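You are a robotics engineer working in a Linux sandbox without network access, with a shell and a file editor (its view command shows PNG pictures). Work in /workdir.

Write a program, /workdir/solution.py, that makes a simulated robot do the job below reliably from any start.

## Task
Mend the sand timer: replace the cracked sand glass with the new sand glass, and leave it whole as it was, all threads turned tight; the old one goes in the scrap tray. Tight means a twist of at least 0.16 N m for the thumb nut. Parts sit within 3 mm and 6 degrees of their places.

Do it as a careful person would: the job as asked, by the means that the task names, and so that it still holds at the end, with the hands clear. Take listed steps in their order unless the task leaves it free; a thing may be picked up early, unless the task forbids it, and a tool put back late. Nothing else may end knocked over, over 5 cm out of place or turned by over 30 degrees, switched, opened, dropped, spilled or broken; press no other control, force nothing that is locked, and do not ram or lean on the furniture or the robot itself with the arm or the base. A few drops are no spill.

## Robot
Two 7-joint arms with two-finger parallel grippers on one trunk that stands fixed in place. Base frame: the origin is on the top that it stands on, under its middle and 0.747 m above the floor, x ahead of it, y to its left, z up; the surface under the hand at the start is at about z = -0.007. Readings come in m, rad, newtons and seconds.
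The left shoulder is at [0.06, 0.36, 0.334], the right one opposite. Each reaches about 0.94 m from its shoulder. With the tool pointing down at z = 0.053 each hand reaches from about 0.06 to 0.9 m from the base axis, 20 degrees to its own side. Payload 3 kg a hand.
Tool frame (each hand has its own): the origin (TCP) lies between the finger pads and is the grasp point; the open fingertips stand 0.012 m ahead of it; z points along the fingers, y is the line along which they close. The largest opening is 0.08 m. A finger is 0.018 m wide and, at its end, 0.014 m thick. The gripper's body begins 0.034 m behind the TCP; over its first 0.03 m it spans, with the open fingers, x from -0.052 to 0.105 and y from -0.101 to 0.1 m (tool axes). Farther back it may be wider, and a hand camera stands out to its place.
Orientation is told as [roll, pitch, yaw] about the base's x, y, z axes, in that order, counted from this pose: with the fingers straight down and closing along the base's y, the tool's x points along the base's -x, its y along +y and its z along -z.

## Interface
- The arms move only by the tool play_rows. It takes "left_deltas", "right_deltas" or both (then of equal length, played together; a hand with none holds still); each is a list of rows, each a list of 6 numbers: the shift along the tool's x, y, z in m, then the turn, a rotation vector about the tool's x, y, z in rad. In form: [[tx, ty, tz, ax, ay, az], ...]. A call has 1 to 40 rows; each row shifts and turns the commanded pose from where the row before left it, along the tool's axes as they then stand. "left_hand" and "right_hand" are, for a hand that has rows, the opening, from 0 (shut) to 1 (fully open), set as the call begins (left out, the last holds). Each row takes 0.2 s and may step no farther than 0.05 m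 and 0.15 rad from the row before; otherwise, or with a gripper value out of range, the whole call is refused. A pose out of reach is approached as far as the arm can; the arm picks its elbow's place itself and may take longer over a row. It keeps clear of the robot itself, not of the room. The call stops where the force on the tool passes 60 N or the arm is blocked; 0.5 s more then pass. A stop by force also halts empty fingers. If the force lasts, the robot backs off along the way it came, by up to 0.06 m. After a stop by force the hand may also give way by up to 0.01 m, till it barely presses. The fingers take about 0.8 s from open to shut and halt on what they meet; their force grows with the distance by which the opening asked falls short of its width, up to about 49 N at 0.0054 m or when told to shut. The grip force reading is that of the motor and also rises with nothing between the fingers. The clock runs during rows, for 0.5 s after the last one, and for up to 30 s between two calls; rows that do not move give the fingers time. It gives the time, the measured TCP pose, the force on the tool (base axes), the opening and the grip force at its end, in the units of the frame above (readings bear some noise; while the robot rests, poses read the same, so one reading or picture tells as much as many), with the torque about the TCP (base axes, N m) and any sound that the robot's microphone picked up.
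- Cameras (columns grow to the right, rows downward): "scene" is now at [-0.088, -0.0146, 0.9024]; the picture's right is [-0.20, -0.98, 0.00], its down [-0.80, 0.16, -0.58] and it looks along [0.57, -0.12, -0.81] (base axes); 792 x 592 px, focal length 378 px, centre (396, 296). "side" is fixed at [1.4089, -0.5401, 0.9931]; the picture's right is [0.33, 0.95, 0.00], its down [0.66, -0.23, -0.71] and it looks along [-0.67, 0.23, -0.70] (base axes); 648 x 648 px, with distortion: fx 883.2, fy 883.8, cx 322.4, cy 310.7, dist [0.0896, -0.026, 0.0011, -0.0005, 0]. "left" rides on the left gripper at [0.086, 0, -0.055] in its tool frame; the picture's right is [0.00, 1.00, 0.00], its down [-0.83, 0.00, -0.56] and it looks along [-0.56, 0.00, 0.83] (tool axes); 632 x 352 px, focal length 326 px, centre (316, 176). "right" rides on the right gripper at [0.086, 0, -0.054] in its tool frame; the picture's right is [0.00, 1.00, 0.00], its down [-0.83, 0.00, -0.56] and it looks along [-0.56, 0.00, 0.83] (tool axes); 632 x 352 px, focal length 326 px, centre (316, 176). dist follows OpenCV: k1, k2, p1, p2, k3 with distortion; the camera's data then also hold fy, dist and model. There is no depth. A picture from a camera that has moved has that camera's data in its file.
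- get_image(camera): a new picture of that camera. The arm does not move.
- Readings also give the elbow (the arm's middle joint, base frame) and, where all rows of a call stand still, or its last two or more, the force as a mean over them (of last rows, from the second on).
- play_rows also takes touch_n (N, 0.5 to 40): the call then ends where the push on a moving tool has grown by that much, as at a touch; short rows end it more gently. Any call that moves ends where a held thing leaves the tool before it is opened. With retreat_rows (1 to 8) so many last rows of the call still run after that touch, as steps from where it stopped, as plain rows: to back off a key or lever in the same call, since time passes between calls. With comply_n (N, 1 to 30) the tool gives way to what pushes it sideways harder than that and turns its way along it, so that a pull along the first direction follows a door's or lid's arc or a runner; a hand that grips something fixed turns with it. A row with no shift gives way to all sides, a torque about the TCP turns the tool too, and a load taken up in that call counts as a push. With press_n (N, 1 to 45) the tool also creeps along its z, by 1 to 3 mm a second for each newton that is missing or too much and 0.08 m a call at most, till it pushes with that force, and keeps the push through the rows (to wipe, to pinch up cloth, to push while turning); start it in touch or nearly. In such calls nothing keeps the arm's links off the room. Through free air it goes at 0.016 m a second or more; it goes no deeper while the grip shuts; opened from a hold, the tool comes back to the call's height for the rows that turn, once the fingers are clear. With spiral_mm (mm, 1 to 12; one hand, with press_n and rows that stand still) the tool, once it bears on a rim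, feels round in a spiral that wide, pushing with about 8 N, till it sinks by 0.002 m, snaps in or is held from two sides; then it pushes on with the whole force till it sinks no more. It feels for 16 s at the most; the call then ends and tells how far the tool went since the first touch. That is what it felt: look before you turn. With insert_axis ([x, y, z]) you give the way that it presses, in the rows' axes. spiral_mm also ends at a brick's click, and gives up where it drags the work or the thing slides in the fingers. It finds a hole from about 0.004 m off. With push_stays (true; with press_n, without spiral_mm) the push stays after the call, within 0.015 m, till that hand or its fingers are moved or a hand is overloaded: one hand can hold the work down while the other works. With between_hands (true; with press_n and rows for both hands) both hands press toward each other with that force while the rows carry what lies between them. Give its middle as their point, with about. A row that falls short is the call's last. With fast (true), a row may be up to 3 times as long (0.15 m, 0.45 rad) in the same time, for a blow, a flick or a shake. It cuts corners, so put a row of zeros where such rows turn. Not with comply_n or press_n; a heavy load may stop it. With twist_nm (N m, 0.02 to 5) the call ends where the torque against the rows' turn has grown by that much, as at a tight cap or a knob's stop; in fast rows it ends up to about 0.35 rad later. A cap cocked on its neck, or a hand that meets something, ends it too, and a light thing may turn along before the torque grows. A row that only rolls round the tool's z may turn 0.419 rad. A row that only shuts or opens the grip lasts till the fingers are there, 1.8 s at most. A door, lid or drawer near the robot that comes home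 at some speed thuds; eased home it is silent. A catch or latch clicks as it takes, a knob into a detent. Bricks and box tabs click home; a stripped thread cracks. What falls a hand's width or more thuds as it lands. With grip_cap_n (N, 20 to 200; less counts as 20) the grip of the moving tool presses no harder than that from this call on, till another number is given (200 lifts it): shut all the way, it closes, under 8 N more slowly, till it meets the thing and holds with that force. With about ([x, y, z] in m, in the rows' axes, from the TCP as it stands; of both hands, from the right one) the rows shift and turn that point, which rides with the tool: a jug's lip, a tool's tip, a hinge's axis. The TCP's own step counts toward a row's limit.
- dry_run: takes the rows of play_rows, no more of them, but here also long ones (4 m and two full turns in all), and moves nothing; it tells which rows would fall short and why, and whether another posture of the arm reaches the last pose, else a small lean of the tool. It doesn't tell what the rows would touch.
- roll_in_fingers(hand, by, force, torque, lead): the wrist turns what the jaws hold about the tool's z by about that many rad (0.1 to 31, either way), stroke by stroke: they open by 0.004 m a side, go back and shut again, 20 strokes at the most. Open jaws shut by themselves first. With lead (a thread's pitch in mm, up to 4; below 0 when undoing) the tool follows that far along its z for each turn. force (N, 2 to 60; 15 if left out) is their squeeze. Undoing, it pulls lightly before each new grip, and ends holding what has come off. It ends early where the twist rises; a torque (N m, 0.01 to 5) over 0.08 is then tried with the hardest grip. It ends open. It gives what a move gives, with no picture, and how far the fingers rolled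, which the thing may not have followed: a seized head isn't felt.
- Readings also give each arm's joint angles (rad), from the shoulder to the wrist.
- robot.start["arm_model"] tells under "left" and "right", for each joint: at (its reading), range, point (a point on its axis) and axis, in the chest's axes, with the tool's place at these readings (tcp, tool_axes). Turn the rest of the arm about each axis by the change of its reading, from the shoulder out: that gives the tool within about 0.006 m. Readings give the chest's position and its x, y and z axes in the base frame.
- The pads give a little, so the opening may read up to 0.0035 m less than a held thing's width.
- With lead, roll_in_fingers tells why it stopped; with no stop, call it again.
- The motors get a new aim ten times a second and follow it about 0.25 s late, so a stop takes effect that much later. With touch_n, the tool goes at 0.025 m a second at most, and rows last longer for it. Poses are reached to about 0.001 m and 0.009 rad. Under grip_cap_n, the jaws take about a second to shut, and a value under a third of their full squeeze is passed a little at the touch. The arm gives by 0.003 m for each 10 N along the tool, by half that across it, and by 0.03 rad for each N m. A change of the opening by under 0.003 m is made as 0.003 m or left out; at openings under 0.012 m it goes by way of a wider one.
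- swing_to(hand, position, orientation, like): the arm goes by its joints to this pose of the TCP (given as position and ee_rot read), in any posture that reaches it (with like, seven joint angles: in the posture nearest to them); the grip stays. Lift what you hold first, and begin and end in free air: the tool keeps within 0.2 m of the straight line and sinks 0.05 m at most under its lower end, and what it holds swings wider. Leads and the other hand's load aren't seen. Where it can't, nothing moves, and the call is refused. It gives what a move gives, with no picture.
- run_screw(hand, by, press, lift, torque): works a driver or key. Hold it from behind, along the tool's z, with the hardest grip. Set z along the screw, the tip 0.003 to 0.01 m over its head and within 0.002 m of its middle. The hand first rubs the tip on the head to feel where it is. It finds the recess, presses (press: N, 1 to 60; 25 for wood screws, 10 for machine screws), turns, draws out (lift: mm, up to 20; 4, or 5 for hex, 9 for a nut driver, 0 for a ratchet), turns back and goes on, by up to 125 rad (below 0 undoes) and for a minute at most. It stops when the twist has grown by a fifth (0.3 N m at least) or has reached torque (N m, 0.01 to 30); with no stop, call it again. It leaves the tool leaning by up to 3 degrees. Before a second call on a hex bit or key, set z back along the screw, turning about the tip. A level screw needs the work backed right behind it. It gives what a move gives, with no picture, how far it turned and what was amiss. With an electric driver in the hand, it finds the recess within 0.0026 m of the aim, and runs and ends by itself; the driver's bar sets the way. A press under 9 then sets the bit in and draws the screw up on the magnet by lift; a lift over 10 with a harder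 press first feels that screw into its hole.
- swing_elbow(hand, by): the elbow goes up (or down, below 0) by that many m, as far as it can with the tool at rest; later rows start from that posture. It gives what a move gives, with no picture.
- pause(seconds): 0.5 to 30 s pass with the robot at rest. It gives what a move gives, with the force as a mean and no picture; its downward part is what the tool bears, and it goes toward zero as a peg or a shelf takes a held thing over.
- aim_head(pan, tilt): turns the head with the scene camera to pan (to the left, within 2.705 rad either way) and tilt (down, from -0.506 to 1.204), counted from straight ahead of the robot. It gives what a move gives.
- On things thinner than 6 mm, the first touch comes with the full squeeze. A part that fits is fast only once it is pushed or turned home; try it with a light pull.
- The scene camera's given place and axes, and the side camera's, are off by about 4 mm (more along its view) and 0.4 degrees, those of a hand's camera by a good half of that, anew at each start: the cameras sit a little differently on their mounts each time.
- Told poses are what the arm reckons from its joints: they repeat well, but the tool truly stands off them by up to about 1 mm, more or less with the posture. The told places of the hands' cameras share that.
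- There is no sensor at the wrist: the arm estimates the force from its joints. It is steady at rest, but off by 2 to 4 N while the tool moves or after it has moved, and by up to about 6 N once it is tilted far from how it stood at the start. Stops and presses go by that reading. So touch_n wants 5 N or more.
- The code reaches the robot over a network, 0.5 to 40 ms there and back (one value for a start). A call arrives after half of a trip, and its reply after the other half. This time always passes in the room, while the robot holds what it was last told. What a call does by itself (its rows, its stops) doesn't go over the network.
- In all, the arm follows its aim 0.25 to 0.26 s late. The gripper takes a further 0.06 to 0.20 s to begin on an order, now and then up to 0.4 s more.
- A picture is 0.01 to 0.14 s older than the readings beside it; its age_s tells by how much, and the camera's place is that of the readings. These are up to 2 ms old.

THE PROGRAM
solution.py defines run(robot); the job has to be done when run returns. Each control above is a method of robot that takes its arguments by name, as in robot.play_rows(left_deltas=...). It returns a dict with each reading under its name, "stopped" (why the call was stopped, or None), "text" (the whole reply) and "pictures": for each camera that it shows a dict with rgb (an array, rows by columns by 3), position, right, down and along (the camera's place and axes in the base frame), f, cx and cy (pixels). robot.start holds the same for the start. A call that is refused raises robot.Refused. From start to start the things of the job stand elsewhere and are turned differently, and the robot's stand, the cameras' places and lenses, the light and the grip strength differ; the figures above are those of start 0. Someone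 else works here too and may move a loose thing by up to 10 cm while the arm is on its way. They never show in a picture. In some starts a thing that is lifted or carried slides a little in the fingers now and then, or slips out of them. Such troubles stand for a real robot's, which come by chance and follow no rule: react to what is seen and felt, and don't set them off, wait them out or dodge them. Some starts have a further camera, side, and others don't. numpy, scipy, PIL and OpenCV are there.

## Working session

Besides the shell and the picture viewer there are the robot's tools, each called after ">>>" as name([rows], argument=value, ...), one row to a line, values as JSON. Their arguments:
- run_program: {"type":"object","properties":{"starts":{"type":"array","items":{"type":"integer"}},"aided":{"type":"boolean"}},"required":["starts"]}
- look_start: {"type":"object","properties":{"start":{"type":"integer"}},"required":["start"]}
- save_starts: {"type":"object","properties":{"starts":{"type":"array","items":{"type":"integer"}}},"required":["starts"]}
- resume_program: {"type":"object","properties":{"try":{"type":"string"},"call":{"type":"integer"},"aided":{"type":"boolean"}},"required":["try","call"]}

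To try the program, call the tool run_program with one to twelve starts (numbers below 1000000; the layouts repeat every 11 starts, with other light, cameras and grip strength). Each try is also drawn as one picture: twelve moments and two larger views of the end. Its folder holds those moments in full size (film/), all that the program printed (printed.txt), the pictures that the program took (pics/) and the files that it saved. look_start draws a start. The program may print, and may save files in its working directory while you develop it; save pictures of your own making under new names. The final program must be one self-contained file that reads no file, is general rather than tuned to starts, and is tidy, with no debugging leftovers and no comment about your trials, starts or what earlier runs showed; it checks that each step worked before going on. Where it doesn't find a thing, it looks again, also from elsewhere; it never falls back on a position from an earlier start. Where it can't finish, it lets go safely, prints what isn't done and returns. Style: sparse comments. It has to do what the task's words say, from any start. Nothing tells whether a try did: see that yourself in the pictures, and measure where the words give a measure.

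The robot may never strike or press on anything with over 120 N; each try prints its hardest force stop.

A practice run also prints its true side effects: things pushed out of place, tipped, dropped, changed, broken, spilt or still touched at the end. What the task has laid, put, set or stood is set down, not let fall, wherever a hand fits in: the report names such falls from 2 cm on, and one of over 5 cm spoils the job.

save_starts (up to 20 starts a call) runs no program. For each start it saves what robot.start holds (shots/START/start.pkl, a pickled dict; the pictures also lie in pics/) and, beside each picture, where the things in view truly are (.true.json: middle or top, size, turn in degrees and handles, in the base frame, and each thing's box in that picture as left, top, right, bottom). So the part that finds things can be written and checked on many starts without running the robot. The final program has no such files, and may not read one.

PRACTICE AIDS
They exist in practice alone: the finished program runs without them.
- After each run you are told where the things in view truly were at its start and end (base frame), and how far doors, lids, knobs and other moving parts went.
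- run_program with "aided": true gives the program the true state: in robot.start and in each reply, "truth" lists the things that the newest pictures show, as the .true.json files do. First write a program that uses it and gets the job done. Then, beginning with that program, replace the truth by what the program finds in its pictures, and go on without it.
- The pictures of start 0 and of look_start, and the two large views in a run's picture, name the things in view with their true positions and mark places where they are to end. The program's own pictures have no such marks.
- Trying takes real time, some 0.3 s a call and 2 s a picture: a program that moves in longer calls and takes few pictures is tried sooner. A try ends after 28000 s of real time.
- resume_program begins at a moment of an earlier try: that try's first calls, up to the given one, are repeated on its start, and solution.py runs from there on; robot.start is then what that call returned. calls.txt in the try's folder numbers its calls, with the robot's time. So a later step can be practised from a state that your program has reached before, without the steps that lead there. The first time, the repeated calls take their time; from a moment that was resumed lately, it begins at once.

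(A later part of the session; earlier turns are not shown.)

View /tmp/m.png

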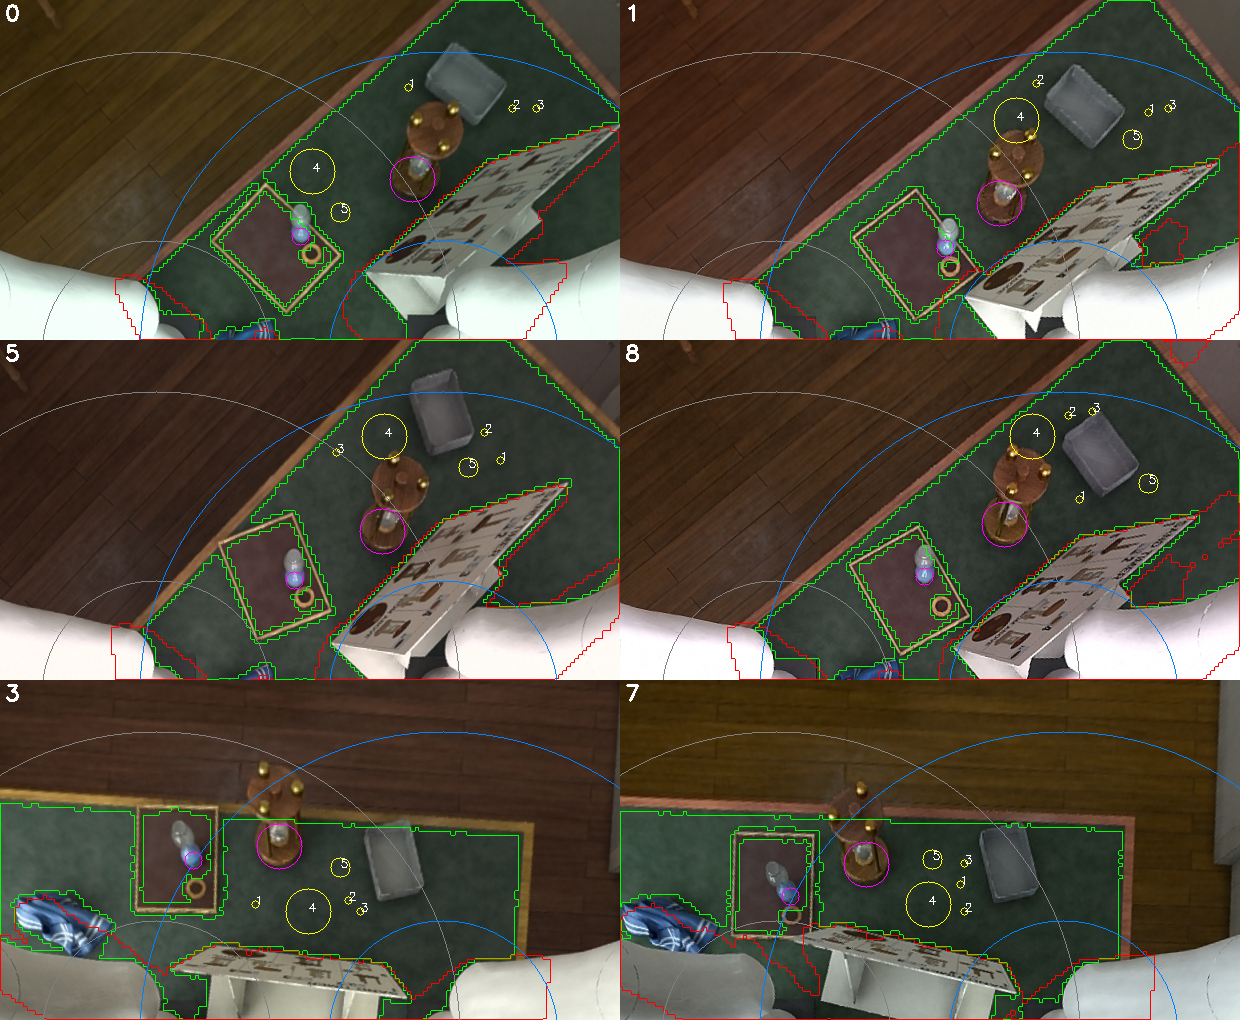

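```bash
cd /workdir && wc -l src/*.py && cat src/a_head.py src/b_shapes.py
```

```text
   46 src/a_head.py
  123 src/b_shapes.py
  212 src/c_view.py
  108 src/d_bench.py
  241 src/e_arm.py
  477 src/f_job.py
  279 src/g_nuts.py
  206 src/h_fallen.py
   80 src/i_main.py
 1772 total
"""Replace the cracked glass of a sand timer with the new one and screw the timer together again."""
import math
from collections import namedtuple
from operator import itemgetter

import cv2
import numpy as np
from scipy import ndimage
from scipy.optimize import least_squares
from scipy.spatial import cKDTree
from scipy.spatial.transform import Rotation

TURN = 2 * math.pi
UP = np.array([0.0, 0.0, 1.0])
FLAT = np.array([1.0, 1.0, 0.0])
FIRST = itemgetter(0)


class Trouble(Exception):
    """A step went wrong and may be tried again."""


class Dropped(Exception):
    """The held part has left the fingers."""


class Stuck(Exception):
    """The job can't go on."""


def turn_z(angle):
    return Rotation.from_rotvec([0, 0, angle]).as_matrix()


def turn_y(angle):
    return Rotation.from_rotvec([0, angle, 0]).as_matrix()


def unit(v):
    return v / (np.linalg.norm(v, axis=-1, keepdims=True) + 1e-12)


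def wrap(angle, period=TURN):
    return (angle + period / 2) % period - period / 2


# ---------------------------------------------------------------- shapes

# A turned solid: its profile runs from the foot up as (radius, height); one point alone is a ring.
# A profile of (x, y, z) points is a wire.
Solid = namedtuple("Solid", "profile at opaque drawn")


def solid(profile_mm, at=(0, 0, 0), opaque=True):
    return Solid(np.array(profile_mm, float) / 1000, np.array(at, float), opaque, True)


def blind(solids):
    """The same solids as things that only hide others."""
    return [s._replace(drawn=False) for s in solids]


def moved(solids, by):
    return [s._replace(at=s.at + by) for s in solids]


POSTS = [0.045 * np.array([math.cos(k * TURN / 3), math.sin(k * TURN / 3), 0]) for k in range(3)]
SEAT_Z, CUP_Z, PLATE_Z, NUT_Z, STUD_Z = 0.030, 0.139, 0.151, 0.161, 0.171
NUT_H, CUP_H, PLATE_H, GLASS_H = 0.020, 0.011, 0.026, 0.116

NUT = [solid([(3, 0), (11.5, 0), (11.5, 16), (8, 20), (0, 20)])]
CUP = [solid([(16.2, 0), (24.2, 0), (24.2, 11), (0, 11)])]
DISC = [solid([(0, 0), (55.8, 0), (57.8, 2), (57.8, 8), (55.8, 10), (0, 10)]),
        solid([(12.9, 10), (12.9, 24.7), (11.6, 26), (0, 26)])]
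HOLES = [solid([(3.6, 10)], p, False) for p in POSTS]
PLATE = DISC + HOLES
STUDS = [solid([(2.6, 151), (2.6, 171), (0, 171)], p) for p in POSTS]
BASE = [solid([(0, 16), (58, 16), (58, 28), (56, 30), (0, 30)]),
        solid([(24, 30), (24, 37), (16.2, 37)])]
FRAME = BASE + STUDS + [solid([(6.8, 30), (6.8, 34), (5.1, 38), (5.1, 143), (6.8, 147), (6.8, 151), (0, 151)], p)
                        for p in POSTS]
BULB = [(14.8, 10), (17.5, 14), (21.6, 19), (23, 24), (23.2, 29), (22.9, 34), (20.9, 40), (16.4, 47), (7.9, 54),
        (3.3, 58)]
GLASS = [solid([(14.8, 2)] + BULB + [(r, 116 - z) for r, z in BULB[-2::-1]] + [(14.8, 114), (13, 116), (0, 116)],
               opaque=False)]
SAND = [solid([(22.3, 31)], opaque=False)] + blind([solid([(13.5, 1), (13.5, 10), (17, 15), (20.5, 21), (22, 32)])])
TRAY = [solid([(math.copysign(43, math.cos(a)) + 12 * math.cos(a), math.copysign(73, math.sin(a)) + 12 * math.sin(a), 30)
               for a in np.radians([q + d for q in range(0, 360, 90) for d in (1, 45, 89)] + [1])], opaque=False)]
BOARD = [solid([(100, 130, 14), (-100, 130, 14), (-100, -130, 14), (100, -130, 14), (100, 130, 14)], opaque=False)]


def ring(radius, z=0.0, count=24):
    a = np.linspace(0, TURN, count, endpoint=False)
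    return np.c_[radius * np.cos(a), radius * np.sin(a), np.full(count, z)]


def patch(xs, ys, z):
    return np.array([(x, y, z) for x in xs for y in ys])


def surface(solids, step=0.006):
    points = []
    for s in solids:
        for start, end in zip(s.profile[:-1], s.profile[1:]):
            for x in np.linspace(start, end, 2 + int(np.linalg.norm(end - start) / step)):
                points.append(s.at + (ring(*x, 4 + int(TURN * x[0] / step)) if len(x) == 2 else x[None]))
    return np.concatenate(points)


def outline(solids, eye, step):
    """Points and tangents of the creases and silhouettes that are seen from eye."""
    points, tangents = [], []

    def add_line(start, end):
        count = max(1, int(np.linalg.norm(np.cross(end - start, unit(eye - start))) / step))
        points.append(start + np.outer((np.arange(count) + 0.5) / count, end - start))
        tangents.append(np.tile(unit(end - start), (count, 1)))

    for s in solids:
        if not s.drawn:
            continue
        if s.profile.shape[1] == 3:
            for start, end in zip(s.profile[:-1], s.profile[1:]):
                add_line(s.at + start, s.at + end)
            continue
        r, z = s.profile.T
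        e = eye - s.at
        rho, phi = math.hypot(e[0], e[1]) + 1e-9, math.atan2(e[1], e[0])
        normal = unit(np.c_[np.diff(z), -np.diff(r)])
        level = normal[:, 1] * (e[2] - z[:-1]) - normal[:, 0] * r[:-1]
        for k in np.flatnonzero(r > 0):
            a = np.linspace(-math.pi, math.pi, max(12, int(TURN * r[k] / step)), endpoint=False)
            front = [normal[j, 0] * rho * np.cos(a) + level[j] > 0 for j in (k - 1, k) if 0 <= j < len(normal)]
            if len(front) == 2 and normal[k - 1] @ normal[k] > 0.85:
                a = a[front[0] != front[1]]
            elif front and s.opaque:
                a = a[front[0] | front[-1]]
            c, n = np.cos(a + phi), np.sin(a + phi)
            points.append(s.at + np.c_[r[k] * c, r[k] * n, np.full(len(a), z[k])])
            tangents.append(np.c_[-n, c, 0 * a])
        for j in np.flatnonzero(np.abs(level) < np.abs(normal[:, 0]) * rho):
            half = math.acos(-level[j] / (normal[j, 0] * rho))
            for a in (phi - half, phi + half):
                add_line(*(s.at + np.c_[r[j:j + 2] * math.cos(a), r[j:j + 2] * math.sin(a), z[j:j + 2]]))
    points, tangents = np.concatenate(points), np.concatenate(tangents)
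    seen = ~hidden(points, solids, eye)
    return points[seen], tangents[seen]


def hidden(points, solids, eye):
    """Which points lie behind the opaque solids, each taken as a stack of slightly smaller drums."""
    ray = eye - points
    ray[np.abs(ray[:, 2]) < 1e-9, 2] = 1e-9
    flat = (ray[:, :2] ** 2).sum(1) + 1e-12
    out = np.zeros(len(points), bool)
    for s in solids:
        if not s.opaque:
            continue
        q = points - s.at
        nearest = -(q[:, :2] * ray[:, :2]).sum(1) / flat
        for (r0, z0), (r1, z1) in zip(s.profile[:-1], s.profile[1:]):
            if z1 - z0 > 0.001:
                t0, t1 = (z0 + 3e-4 - q[:, 2]) / ray[:, 2], (z1 - 3e-4 - q[:, 2]) / ray[:, 2]
                low, high = np.maximum(np.minimum(t0, t1), 0), np.minimum(np.maximum(t0, t1), 1)
                at = q[:, :2] + ray[:, :2] * np.clip(nearest, low, high)[:, None]
                out |= (low < high) & (np.hypot(*at.T) < min(r0, r1) - 3e-4)
    return out
```

```bash
cd /workdir && cat src/c_view.py
```

```text
# ---------------------------------------------------------------- seeing

class Pose(namedtuple("Pose", "p R")):
    def apply(self, points):
        return points @ self.R.T + self.p

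    def local(self, points):
        return (points - self.p) @ self.R

    def __matmul__(self, other):
        return Pose(self.apply(other.p), self.R @ other.R)

    def inverse(self):
        return Pose(self.local(np.zeros(3)), self.R.T)

    def nudged(self, d):
        """Shifted in the outer axes and turned about its own."""
        return Pose(self.p + d[:3], self.R @ Rotation.from_rotvec(d[3:]).as_matrix())

    @property
    def yaw(self):
        return math.atan2(self.R[1, 0], self.R[0, 0])

    @property
    def tilt(self):
        return math.acos(np.clip(self.R[2, 2], -1, 1))


def upright(p, yaw=0.0):
    return Pose(np.array(p, float), turn_z(yaw))


class View:
    """A picture, its camera and its edges."""
    BINS = 8

    def __init__(self, picture):
        self.rgb = picture["rgb"]
        self.f, self.centre = picture["f"], np.array([picture["cx"], picture["cy"]]) - 0.5
        if picture.get("dist") is not None:
            lens = np.array([[self.f, 0, picture["cx"]], [0, picture.get("fy", self.f), picture["cy"]], [0, 0, 1]])
            plain = lens.copy()
            plain[1, 1] = self.f
            self.rgb = cv2.undistort(self.rgb, lens, np.array(picture["dist"], float), None, plain)
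        axes = Rotation.from_matrix(np.array([picture[k] for k in ("right", "down", "along")], float).T)
        self.camera = Pose(np.array(picture["position"], float), axes.as_matrix())
        self.covered = np.zeros(self.rgb.shape[:2], np.uint8)
        self.tree = self.gaps = self.hand = None

    def project(self, points, camera=None):
        q = (camera or self.camera).local(points)
        return q[..., :2] / np.maximum(q[..., 2:], 1e-3) * self.f + self.centre

    def on_level(self, pixels, z):
        ray = np.concatenate([(pixels - self.centre) / self.f, np.ones(np.shape(pixels)[:-1] + (1,))], -1)
        ray = ray @ self.camera.R.T
        return self.camera.p + ray * (z - self.camera.p[2]) / np.minimum(ray[..., 2:], -1e-3)

    def cover(self, points):
        cv2.fillConvexPoly(self.covered, cv2.convexHull(np.int32(self.project(points).clip(-9999, 9999))), 1)

    def frames(self, pixels):
        (height, width), col, row = self.covered.shape, pixels[..., 0], pixels[..., 1]
        return (col > 1.5) & (col < width - 2.5) & (row > 1.5) & (row < height - 2.5)

    def cells(self, pixels):
        """Rows and columns of pixels, and whether each is in open view."""
        height, width = self.covered.shape
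        col, row = np.moveaxis(np.rint(pixels).astype(int), -1, 0)
        row, col = row.clip(0, height - 1), col.clip(0, width - 1)
        return row, col, self.frames(pixels) & (self.covered[row, col] == 0)

    def find_edges(self):
        if self.tree is not None:
            return
        image = cv2.GaussianBlur(np.log(self.rgb.astype(np.float32) + 60), (0, 0), 0.9)
        gx, gy = (cv2.Scharr(image, cv2.CV_32F, *d) / 32 for d in ((1, 0), (0, 1)))
        xx, yy, xy = ((a * b).sum(2) for a, b in ((gx, gx), (gy, gy), (gx, gy)))
        power = np.sqrt(np.hypot(xx - yy, 2 * xy))
        row, col = np.nonzero(power > max(0.012, 3 * np.median(power)))
        angle = 0.5 * np.arctan2(2 * xy[row, col], (xx - yy)[row, col])
        normal = np.c_[np.cos(angle), np.sin(angle)]
        here = power[row, col]
        fore, aft = (ndimage.map_coordinates(power, [row + k * normal[:, 1], col + k * normal[:, 0]], order=1,
                                             mode="nearest") for k in (1, -1))
        peak = (here > fore) & (here >= aft)
        shift = 0.5 * (fore - aft)[peak] / (2 * here - fore - aft)[peak]
        self.edges = np.c_[col, row][peak] + normal[peak] * shift[:, None]
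        self.angles = angle[peak]
        self.tree = cKDTree(self.keys(self.edges, self.angles))

    @staticmethod
    def keys(pixels, angles):
        return np.c_[pixels, 2.5 * np.cos(2 * angles), 2.5 * np.sin(2 * angles)]

    def edge_gaps(self):
        """For each direction, the distance from every pixel to an edge that runs that way."""
        if self.gaps is None:
            self.find_edges()
            row, col, _ = self.cells(self.edges)
            self.gaps = np.empty((self.BINS,) + self.covered.shape, np.float32)
            for k in range(self.BINS):
                alike = np.abs(wrap(self.angles - k * math.pi / self.BINS, math.pi)) < 0.85 * math.pi / self.BINS
                blank = np.ones(self.covered.shape, np.uint8)
                blank[row[alike], col[alike]] = 0
                self.gaps[k] = cv2.distanceTransform(blank, cv2.DIST_L2, 3)
        return self.gaps

    def contour(self, solids, pose, spacing=2.0, camera=None):
        """The model's outline in its own axes, with each point's pixel and edge direction."""
        camera = camera or self.camera
        eye = pose.local(camera.p)
        step = spacing * np.linalg.norm(eye - solids[0].at) / self.f
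        points, tangents = outline(solids, eye, step)
        pixels = self.project(pose.apply(points), camera)
        along = self.project(pose.apply(points + 1e-4 * tangents), camera) - pixels
        return points, pixels, np.arctan2(along[:, 0], -along[:, 1])

    def match(self, solids, pose, camera=None):
        """Outline points in open view, their normals, the nearest like edges and the distances to them."""
        self.find_edges()
        points, pixels, angles = self.contour(solids, pose, camera=camera)
        keep = self.cells(pixels)[2]
        gap, index = self.tree.query(self.keys(pixels[keep], angles[keep]))
        normals = np.c_[np.cos(angles), np.sin(angles)][keep]
        return points[keep], normals, self.edges[index.clip(0, len(self.edges) - 1)], gap

    def hits(self, solids, pose):
        return np.exp(-(self.match(solids, pose)[3] / 1.6) ** 4)

    def score(self, solids, pose):
        """The share of the outline that lies on edges; 0 if too little of it is in view."""
        hits = self.hits(solids, pose)
        return float(hits.mean()) if len(hits) >= 12 else 0.0

    def yellowness(self, points):
        row, col, _ = self.cells(self.project(points))
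        return float(np.median(np.log(self.rgb[row, col] + 20.0) @ [0.3, 0.7, -1]))

    def scan(self, solids, pose, shifts, slack):
        """A quick score of the model at each of many shifts."""
        gaps = self.edge_gaps()
        points, _, angles = self.contour(solids, pose, 3.0)
        pick = np.linspace(0, len(points) - 1, min(len(points), 160)).astype(int)
        bins = np.rint(angles[pick] / math.pi * self.BINS).astype(int) % self.BINS
        row, col, seen = self.cells(self.project(pose.apply(points[pick]) + shifts[:, None]))
        hits = np.exp(-(gaps[bins, row, col] / slack) ** 2) * seen
        return hits.sum(1) / np.maximum(seen.sum(1), 0.5 * len(pick))


def refine(views, solids, pose, spread, mount_spread=(0,) * 6):
    """Pull a pose, and optionally the camera's mount, onto the edges; spread is how far each may be off."""
    spread = np.r_[spread, mount_spread].astype(float)
    free = np.flatnonzero(spread)
    change = np.zeros(12)

    def placed(d):
        mount = upright([0, 0, 0]).nudged(d[6:])
        return pose.nudged(d[:6]), [v.camera @ mount for v in views]

    for reach in (3.0, 2.2, 1.6, 1.4):
        now, cameras = placed(change)
        pairs = []
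        for view, camera in zip(views, cameras):
            points, normals, edges, gap = view.match(solids, now, camera)
            near = gap < reach + 0.5
            pairs.append((points[near], normals[near], edges[near]))

        def errors(x):
            change[free] = x * spread[free]
            now, cameras = placed(change)
            out = [((view.project(now.apply(points), camera) - edges) * normals).sum(1)
                   for view, camera, (points, normals, edges) in zip(views, cameras, pairs)]
            out = np.concatenate(out) / (reach / 3)
            return np.r_[np.sign(out) * np.sqrt(np.log1p(out ** 2)) * 0.6, x]

        change[free] = least_squares(errors, change[free] / spread[free], diff_step=None, max_nfev=12).x * spread[free]
    return placed(change)[0], upright([0, 0, 0]).nudged(change[6:])


def sweep(views, solids, centre, radius, turns, rises, distance, tile):
    """The best shift of a model, for each of its turns, on each tile of an area; as (score, pose), best first."""
    middle_height = UP * max(s.at[2] + s.profile[:, -1].max() for s in solids) / 2
    step = min(2.5 * distance / views[0].f, max(radius / 3, 5e-4))
    across = max(1, math.ceil(2 * radius / (tile * distance)))
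    half = math.ceil(radius / across / step)
    line = np.arange(-half, half + 1) * step
    grid = np.stack(np.meshgrid(line, line, rises, indexing="ij"), -1)
    shifts, corners = grid.reshape(-1, 3), grid[::half, ::half, 0].reshape(-1, 3) + middle_height
    tiles = ((np.arange(across) + 0.5) / across * 2 - 1) * radius
    found = []
    for middle in centre + patch(tiles, tiles, 0):
        seeing = [view for view in views if across == 1 or view.frames(view.project(middle + corners)).any()]
        if seeing and np.linalg.norm(middle - centre) <= radius * (1 + 1 / across):
            for R in turns:
                scores = sum(view.scan(solids, Pose(middle, R), shifts, 2.5) for view in seeing)
                found.append((scores.max() - 0.5 * np.median(scores), Pose(middle + shifts[scores.argmax()], R)))
    return sorted(found, key=FIRST, reverse=True), step


def search(view, solids, centre, radius, turns=(np.eye(3),), rises=(0.0,), keep=4):
    """The likeliest upright poses of a model within radius of centre, best first, as (score, pose)."""
    top = centre + UP * max(s.at[2] + s.profile[:, -1].max() for s in solids)
    found, step = sweep([view], solids, centre, radius, turns, rises, np.linalg.norm(view.camera.p - top), 0.18)
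    spread = [2 * step, 2 * step, 0.003, 0, 0, 0.15 if len(turns) > 1 else 0.03]
    poses = [refine([view], solids, pose, spread)[0] for _, pose in found[:keep]]
    return sorted(((view.score(solids, pose), pose) for pose in poses), key=FIRST, reverse=True) or [(0.0, upright(centre))]


def yaws(period, step=0.26):
    count = max(1, math.ceil(period / step))
    return [turn_z((k - count // 2) * period / count) for k in range(count)]
```

```bash
cd /workdir && cat src/d_bench.py
```

```text
# ---------------------------------------------------------------- the bench

def disc(radius):
    return cv2.getStructuringElement(cv2.MORPH_ELLIPSE, (2 * radius + 1, 2 * radius + 1))


def apart(points, hull):
    """How far points lie outside a convex hull, seen from above."""
    sides = ring(1.0, count=32).T
    return (points @ sides - (hull @ sides).max(0)).max(-1)


class Thing:
    """Something on the bench; its pose is that of its foot. Parts have a grip height, a width and a seat."""

    def __init__(self, name, solids, radius, height, sure, period=0.0, grip=0.0, width=0.0, play=0.0):
        self.name, self.solids, self.radius, self.height = name, solids, radius, height
        self.sure, self.period, self.turns = sure, period, yaws(period, 0.26 if radius < 0.08 else 0.1)
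        self.grip, self.width, self.opening = grip, width, width + 2 * play
        rim = solids[0].profile * FLAT if solids[0].profile.shape[1] == 3 else ring(radius)
        self.hull = np.r_[rim, rim + UP * height]
        self.skin = surface(solids)
        self.girths = [(grip - 0.006, width, 180 if width > 1.5 * radius else 10)]
        self.pose = self.seat = self.rests = self.ledges = None
        self.astray = False

    def belongs(self, seat, rests, ledges):
        """Its place in the timer, and the tilts (degrees) and heights on the timer at which it may lie after a fall."""
        self.seat, self.rests, self.ledges = seat, rests, ledges

    def doubt(self, why):
        """Mark a part as one that has to be looked for afresh; returns the mishap."""
        self.astray = True
        return Trouble(f"the {self.name} {why}")


class Bench:
    """Bare places and tall things on the table, from one picture of the head camera."""
    CELL, CORNER, SIZE, TALLEST = 0.01, np.array([-0.2, -1.0]), (130, 200), 0.28

    def __init__(self, view, near):
        self.view, self.z = view, near[2]
        self.top, tone = self.plain(near + np.concatenate([ring(r, count=60) for r in (0.09, 0.13, 0.17)]))
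        self.pale = cv2.morphologyEx(np.uint8(tone.min(2) > 0.4) & ~self.top, cv2.MORPH_CLOSE, disc(4))
        self.cells = np.stack(np.meshgrid(*map(np.arange, self.SIZE), [0], indexing="ij"), -1)[:, :, 0] * self.CELL
        self.cells += np.r_[self.CORNER, self.z]
        self.room = self.edge = self.heights = None

    def plain(self, points):
        """The even surface on which most of the points lie, as a mask, and the picture's tones relative to it."""
        tone = np.log(cv2.GaussianBlur(self.view.rgb.astype(np.float32), (0, 0), 1.0) + 15)
        row, col, _ = self.view.cells(self.view.project(points))
        unlike = np.linalg.norm(tone[row, col][:, None] - tone[row, col], axis=2)
        usual = unlike[(unlike < 0.2).sum(1).argmax()] < 0.3
        row, col = row[usual], col[usual]
        tone -= np.median(tone[row, col], axis=0)
        light = tone.mean(2)
        even = np.linalg.norm(cv2.morphologyEx(tone, cv2.MORPH_GRADIENT, disc(1)), axis=2) < 0.16
        like = even & (np.linalg.norm(tone - light[..., None], axis=2) < 0.11) & (np.abs(light) < 0.7)
        labels = ndimage.label(cv2.morphologyEx(np.uint8(like), cv2.MORPH_OPEN, disc(2)))[0]
        votes = np.bincount(labels[row, col], minlength=2)[1:]
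        mask = np.isin(labels, 1 + np.flatnonzero(votes >= min(5, votes.max())))
        return cv2.morphologyEx(np.uint8(mask), cv2.MORPH_CLOSE, disc(3)), tone

    def shows(self, mask, points):
        row, col, seen = self.view.cells(self.view.project(points))
        return (mask[row, col] > 0) & seen

    def behind(self, things):
        mask = np.zeros_like(self.top)
        for thing in things:
            cv2.fillConvexPoly(mask, cv2.convexHull(np.int32(self.view.project(thing.pose.apply(thing.hull)))), 1)
        return cv2.dilate(mask, disc(4))

    def map_out(self, on_table, spare, board):
        """The table goes on behind what stands on it; an unknown pale thing may be as tall as its picture allows."""
        table = cv2.fillConvexPoly(np.zeros_like(self.top), cv2.convexHull(cv2.findNonZero(self.top)), 1)
        bare = cv2.morphologyEx(self.top | self.behind(on_table) & table, cv2.MORPH_CLOSE, disc(3))
        others = [spare, board] if board.pose else [spare]
        if board.pose:
            floor = board.pose.apply(patch(np.linspace(-0.085, 0.085, 10), np.linspace(-0.115, 0.115, 12), 0.008))
            inside = cv2.fillConvexPoly(np.zeros_like(bare), cv2.convexHull(np.int32(self.view.project(floor))), 1)
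            bare |= (self.plain(floor)[0] | self.behind([spare])) & inside
        self.room, self.edge = (ndimage.distance_transform_edt(self.shows(mask, self.cells)) * self.CELL
                                for mask in (bare, table))
        labels = ndimage.label(cv2.morphologyEx(self.pale & ~self.behind(on_table + others), cv2.MORPH_OPEN, disc(5)))[0]
        inside = np.bincount(labels[table > 0], minlength=2)[1:]
        tall = cv2.dilate(np.uint8(np.isin(labels, 1 + np.flatnonzero(inside > 200))), disc(10)) & self.pale
        tall = cv2.morphologyEx(tall & cv2.dilate(table, disc(30)), cv2.MORPH_CLOSE, disc(7))
        footing = ndimage.binary_dilation(self.shows(tall, self.cells), disc(9))
        heights = np.zeros(self.SIZE)
        for height in np.arange(0.01, self.TALLEST + 0.001, 0.01):
            heights[footing & self.shows(tall, self.cells + UP * height)] = height
        self.heights = ndimage.maximum_filter(heights, footprint=disc(2))

    def index(self, points):
        return tuple(np.rint((points[..., :2] - self.CORNER) / self.CELL).astype(int).clip(0, np.array(self.SIZE) - 1).T)

    def clearance(self, points, hulls, pad):
        """How far the lowest of the points passes over whatever stands on the table; low things get half the pad."""
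        heights = self.heights[self.index(points)]
        tops = np.where(heights > 0, heights + self.z, -1.0)
        for hull in hulls:
            near = apart(points, hull) < (pad if np.ptp(hull[:, 2]) > 0.04 else pad / 2)
            tops[near] = np.maximum(tops[near], hull[:, 2].max())
        return float((points[:, 2] - tops).min())
```

```bash
cd /workdir && cat src/e_arm.py
```

```text
# ---------------------------------------------------------------- moving

class Arm:
    """One arm. Its hand's axes are z up and x the way its camera looks; twist is the wrist's turn from mid-range."""
    FLIP = np.array([-1.0, 1.0, -1.0])
    STILL = [0.0] * 6
    TWIST, TIP, SPAN = 0.75 * math.pi, 0.012, 0.08
    PALM = np.r_[patch(np.linspace(-0.035, 0.035, 4), np.linspace(-0.102, 0.102, 11), 0.034),
                 patch([-0.035, 0.035], np.linspace(-0.102, 0.102, 7), 0.1),
                 patch(np.linspace(-0.112, 0.052, 10), [-0.025, 0, 0.025], 0.045)]
    WRIST = np.r_[ring(0.05, 0.11, 10), ring(0.055, 0.24, 10), patch([-0.065, -0.11], np.linspace(-0.1, 0.1, 7), 0.152),
                  patch([-0.14], np.linspace(-0.1, 0.1, 5), 0.207)]
    UPPER_ARM, FOREARM = 0.327, 0.393

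    def __init__(self, robot, readings, side):
        self.robot, self.readings, self.side = robot, readings, side
        self.sign = 1 if side == "left" else -1
        self.shoulder = np.array([0.06, 0.36 * self.sign])
        self.links = robot.start["arm_model"][side]
        self.chest = Pose(np.array(readings["chest position"], float), np.array(readings["chest axes"], float).T)
        self.mount = upright([0, 0, 0])
        self.calibrated = False
        self.load = self.held = None
        self.aim = self.pose

    def read(self, name):
        return self.readings[f"{self.side}_{name}"]

    @property
    def pose(self):
        return Pose(np.array(self.read("position"), float), Rotation.from_euler("xyz", self.read("ee_rot")).as_matrix())

    def reach(self, p):
        return float(np.linalg.norm(p[:2] - self.shoulder))

    def crowded(self, p):
        """Whether the wrist, over these places, comes too near to the other arm's shoulder."""
        return np.linalg.norm(p[..., :2] - self.shoulder * [1, -1], axis=-1) < 0.33

    def bearing(self, p):
        return math.atan2(p[1] - self.shoulder[1], p[0] - self.shoulder[0])

    def around(self, reach, bearing, z):
        return np.r_[self.shoulder + reach * np.array([math.cos(bearing), math.sin(bearing)]), z]

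    def twist(self, pose):
        return wrap(pose.yaw - self.bearing(pose.p) + self.sign * math.pi / 4)

    def twisted(self, p, twist):
        return upright(p, self.bearing(p) + twist - self.sign * math.pi / 4)

    def aside(self, pose):
        """A quarter turn of the wrist, if possible the way that draws the elbow toward the robot's middle."""
        return self.sign * math.copysign(math.pi / 2, 0.9 - self.sign * self.twist(pose))

    def at_ease(self, pose):
        """Whether the wrist of a leaning hand is neither cramped nor stretched."""
        return 0.3 < self.reach(pose.apply(UP * 0.2)) < 0.75 and abs(self.twist(pose)) < self.TWIST - 0.4 * pose.tilt

    def body(self, pose):
        """Points on the low side of the palm, wrist and forearm."""
        axis, shoulder = pose.R[:, 2], np.r_[self.shoulder, self.chest.p[2]]
        forward = (pose.p - shoulder) * FLAT
        for _ in range(3 if pose.tilt > 0.1 else 1):
            side = unit(np.cross(axis, forward))
            side *= math.copysign(1, side @ np.cross(UP, pose.p - shoulder))
            cuff = Pose(pose.p, np.c_[np.cross(side, axis), side, axis])
            wrist = cuff.apply(np.array([-0.088, 0, 0.207]))
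            span, line = np.linalg.norm(wrist - shoulder), unit(wrist - shoulder)
            along = min((self.UPPER_ARM ** 2 - self.FOREARM ** 2 + span ** 2) / (2 * span), self.UPPER_ARM)
            across = unit(np.cross(UP, line))
            elbow = shoulder + along * line + math.sqrt(max(self.UPPER_ARM ** 2 - along ** 2, 0)) * np.cross(line, across)
            forward = wrist - elbow + 0.21 * np.cross(wrist - elbow, across)
        forearm = np.linspace(wrist, elbow, 12) + 0.058 * unit(np.cross(elbow - wrist, across))
        return np.r_[pose.apply(self.PALM), cuff.apply(self.WRIST),
                     np.concatenate([forearm + y * side for y in np.linspace(-0.1, 0.1, 5)])]

    def fingertips(self, pose, opening):
        return pose.apply(patch([-0.01, 0.01], np.linspace(-1, 1, 5) * (opening / 2 + 0.014), -self.TIP))

    def room(self, pose, opening, width, points):
        """How far the hand stays off points as it comes along its axis to a pose and then shuts to a width."""
        x, y, z = pose.local(points).T
        y, half = np.abs(y), opening / 2
        blocks = [(-0.009, 0.009, width / 2, half + 0.015, -self.TIP), (-0.011, 0.011, half, half + 0.025, 0.008),
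                  (-0.013, 0.013, half, half + 0.035, 0.021), (-0.033, 0.033, -1, 0.102, 0.034),
                  (-0.112, 0.052, -1, 0.025, 0.044)]
        return min(np.max([x0 - x, x - x1, y0 - y, y - y1, z0 - z], axis=0).min() for x0, x1, y0, y1, z0 in blocks)

    def underside(self, pose):
        """The arm's low points and those of its load; one that is held askew may swing down."""
        points = [self.body(pose), self.fingertips(pose, self.read("opening"))]
        if self.load:
            points.append((pose @ self.held).apply(self.load.hull))
        if self.load and self.load.astray:
            points.append(pose.p + self.load.hull - UP * self.load.height)
        return np.concatenate(points)

    def play(self, rows, **options):
        """Play rows given in the hand's axes; returns why they stopped, if they did."""
        for first in range(0, len(rows), 40):
            part = [(np.array(row, float) * np.r_[self.FLIP, self.FLIP]).tolist() for row in rows[first:first + 40]]
            reply = self.robot.play_rows(**{f"{self.side}_deltas": part}, **options)
            self.readings.update(reply)
            for row in rows[first:first + 40]:
                self.aim = self.aim @ upright([0, 0, 0]).nudged(row)
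            if reply["stopped"]:
                self.aim = self.pose
            if self.load and (self.read("opening") < self.load.width - 0.007 or "left the tool" in str(reply["stopped"])):
                raise Dropped
            if "leant on" in reply["text"] and options.get("touch_n"):
                raise Trouble(f"the {self.side} arm met something")
            if reply["stopped"]:
                return reply["stopped"]
        return None

    def hand_at(self, joints):
        pose, links = self.chest, self.links
        for point, axis, angle in zip(np.array(links["point"]), np.array(links["axis"]), joints - links["at"]):
            R = Rotation.from_rotvec(axis * angle).as_matrix()
            pose = pose @ Pose(point - R @ point, R)
        return pose @ Pose(np.array(links["tcp"]), np.array(links["tool_axes"]).T * self.FLIP)

    def posture(self, pose, guess, roll, weight):
        """The fit of the joint angles to a pose, with the upper arm's roll drawn toward a value."""
        def errors(joints):
            off = pose.inverse() @ self.hand_at(joints)
            return np.r_[5 * off.p, Rotation.from_matrix(off.R).as_rotvec(), weight * (joints[2] - roll)]

        low, high = np.array(self.links["range"]).T + [[0.05], [-0.05]]
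        return least_squares(errors, np.clip(guess, low + 0.01, high - 0.01), bounds=(low, high), max_nfev=30)

    def reaches(self, pose):
        """Whether the arm gets to a pose clear of the other shoulder and with its elbow up, as body() takes it to be."""
        if self.crowded(pose.apply(UP * 0.25)):
            return False
        guess = [-self.sign * self.bearing(pose.p), 0.3, 0, 2, 0, 0.8, self.sign * self.twist(pose) - math.pi / 4]
        fit = self.posture(pose, guess, 0.0, 0.01)
        return np.abs(fit.fun[:6]).max() < 0.005 and abs(fit.x[2]) < 0.35

    def square_elbow(self):
        """The elbow wanders sideways as the wrist turns; bring it back over the shoulder, with the hand at rest."""
        for _ in range(4):
            now = np.array(self.read("joint angles"), float)
            if abs(now[2]) < 0.25:
                return
            like = self.posture(self.aim, now, now[2] - np.clip(now[2], -0.4, 0.4), 1.0).x
            try:
                self.readings.update(self.robot.swing_to(
                    hand=self.side, position=self.aim.p.tolist(), like=like.tolist(),
                    orientation=Rotation.from_matrix(self.aim.R).as_euler("xyz").tolist()))
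            except self.robot.Refused:
                return

    def path(self, start, goal, count, heights=None):
        """Poses along an arc round the shoulder, which keeps the elbow from swinging out behind."""
        ends = [np.r_[self.reach(pose.p), self.bearing(pose.p), pose.p[2], self.twist(pose),
                      Rotation.from_matrix(turn_z(-pose.yaw) @ pose.R).as_rotvec()] for pose in (start, goal)]
        way = np.linspace(*ends, count + 1)
        if heights is not None:
            way[1:-1, 2] = np.interp(np.linspace(0, 1, count + 1), np.linspace(0, 1, len(heights)), heights)[1:-1]
        return [self.twisted(self.around(*x[:3]), x[3]).nudged(np.r_[0, 0, 0, x[4:]]) for x in way]

    def rows_to(self, goal, count, heights=None):
        poses = self.path(self.aim, goal, count, heights if count > 1 else None)
        steps = [a.inverse() @ b for a, b in zip(poses, poses[1:])]
        return np.array([np.r_[s.p, Rotation.from_matrix(s.R).as_rotvec()] for s in steps])

    def glide(self, goal, step, heights=None):
        count = 1
        while True:
            rows = self.rows_to(goal, count, heights)
            excess = max(np.linalg.norm(rows[:, :3], axis=1).max() / step, np.linalg.norm(rows[:, 3:], axis=1).max() / 0.145)
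            if excess <= 1 and (heights is None or count > 3):
                break
            count = max(count + 1, math.ceil(count * excess))
        stopped = self.play(list(rows) + [self.STILL])
        if stopped:
            raise Trouble(f"the {self.side} arm was stopped: {stopped}")

    def move(self, goal, step=0.04, within=0.01):
        """Go through free air to a pose, and correct the place where that falls short."""
        self.aim = Pose(self.pose.p + np.clip(self.aim.p - self.pose.p, -5e-4, 5e-4), self.aim.R)
        off = goal.inverse() @ self.aim
        if np.linalg.norm(off.p) > 1e-4 or Rotation.from_matrix(off.R).magnitude() > 0.001:
            self.glide(goal, step)
        for _ in range(2):
            miss = goal.p - self.pose.p
            if np.linalg.norm(miss) > 0.015:
                self.aim = self.pose
                raise Trouble(f"the {self.side} arm doesn't reach {goal.p.round(2)}")
            if np.linalg.norm(miss) > within:
                self.shift(0.7 * miss)

    def rise_to(self, z, step=0.03):
        self.move(Pose(np.r_[self.aim.p[:2], z], self.aim.R), step)

    def shift(self, by, count=1, **options):
        """A step in the base's axes from where the arm was last sent."""
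        return self.play([np.r_[by @ self.aim.R / count, 0, 0, 0]] * count + [self.STILL], **options)

    def roll(self, angle, by=np.zeros(3), about=np.zeros(3), rate=0.41, **options):
        """Turn about the hand's z through the point `about` of the hand, while going `by` in the base's axes."""
        count = max(1, math.ceil(abs(angle) / rate), math.ceil(np.linalg.norm(by) / 0.008))
        rows = [np.r_[by @ self.aim.R @ turn_z(angle * k / count) / count + about - turn_z(angle / count) @ about,
                      0, 0, angle / count] for k in range(count)]
        return self.play(rows + [self.STILL], **options)

    def wind(self, twist, by=np.zeros(3)):
        self.roll(twist - self.twist(self.aim), by)

    def ease(self):
        """Stop pushing on whatever holds the hand."""
        self.play([np.r_[(self.pose.p - self.aim.p) @ self.aim.R, 0, 0, 0]])

    def lower(self, goal, up=UP):
        """Feel straight down to a pose; returns how far short of it the hand was stopped."""
        for _ in range(5):
            depth = (self.pose.p - goal.p) @ up
            if depth < 0.0005 or not self.shift(-up * depth, math.ceil(depth / 0.002), touch_n=5):
                break
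            if depth - (self.pose.p - goal.p) @ up < 0.0006:
                break
        return (self.pose.p - goal.p) @ up

    def jaws(self, opening):
        self.play([self.STILL], **{f"{self.side}_hand": float(np.clip(opening / self.SPAN, 0, 1))})
        return self.read("opening")

    def look(self):
        view = View(self.robot.get_image(camera=self.side)["pictures"][self.side])
        view.camera = view.camera @ self.mount
        view.hand, half = self.pose, self.read("opening") / 2
        finger = np.r_[patch([-0.011, 0.011], [half - 0.001, half + 0.016], -0.014),
                       patch([-0.011, 0.011], [half - 0.001, half + 0.017], 0.002),
                       patch([-0.014, 0.014], [half + 0.002, half + 0.036], 0.034)]
        for side in (1, -1):
            view.cover(view.hand.apply(finger * [1, side, 1]))
        return view
```

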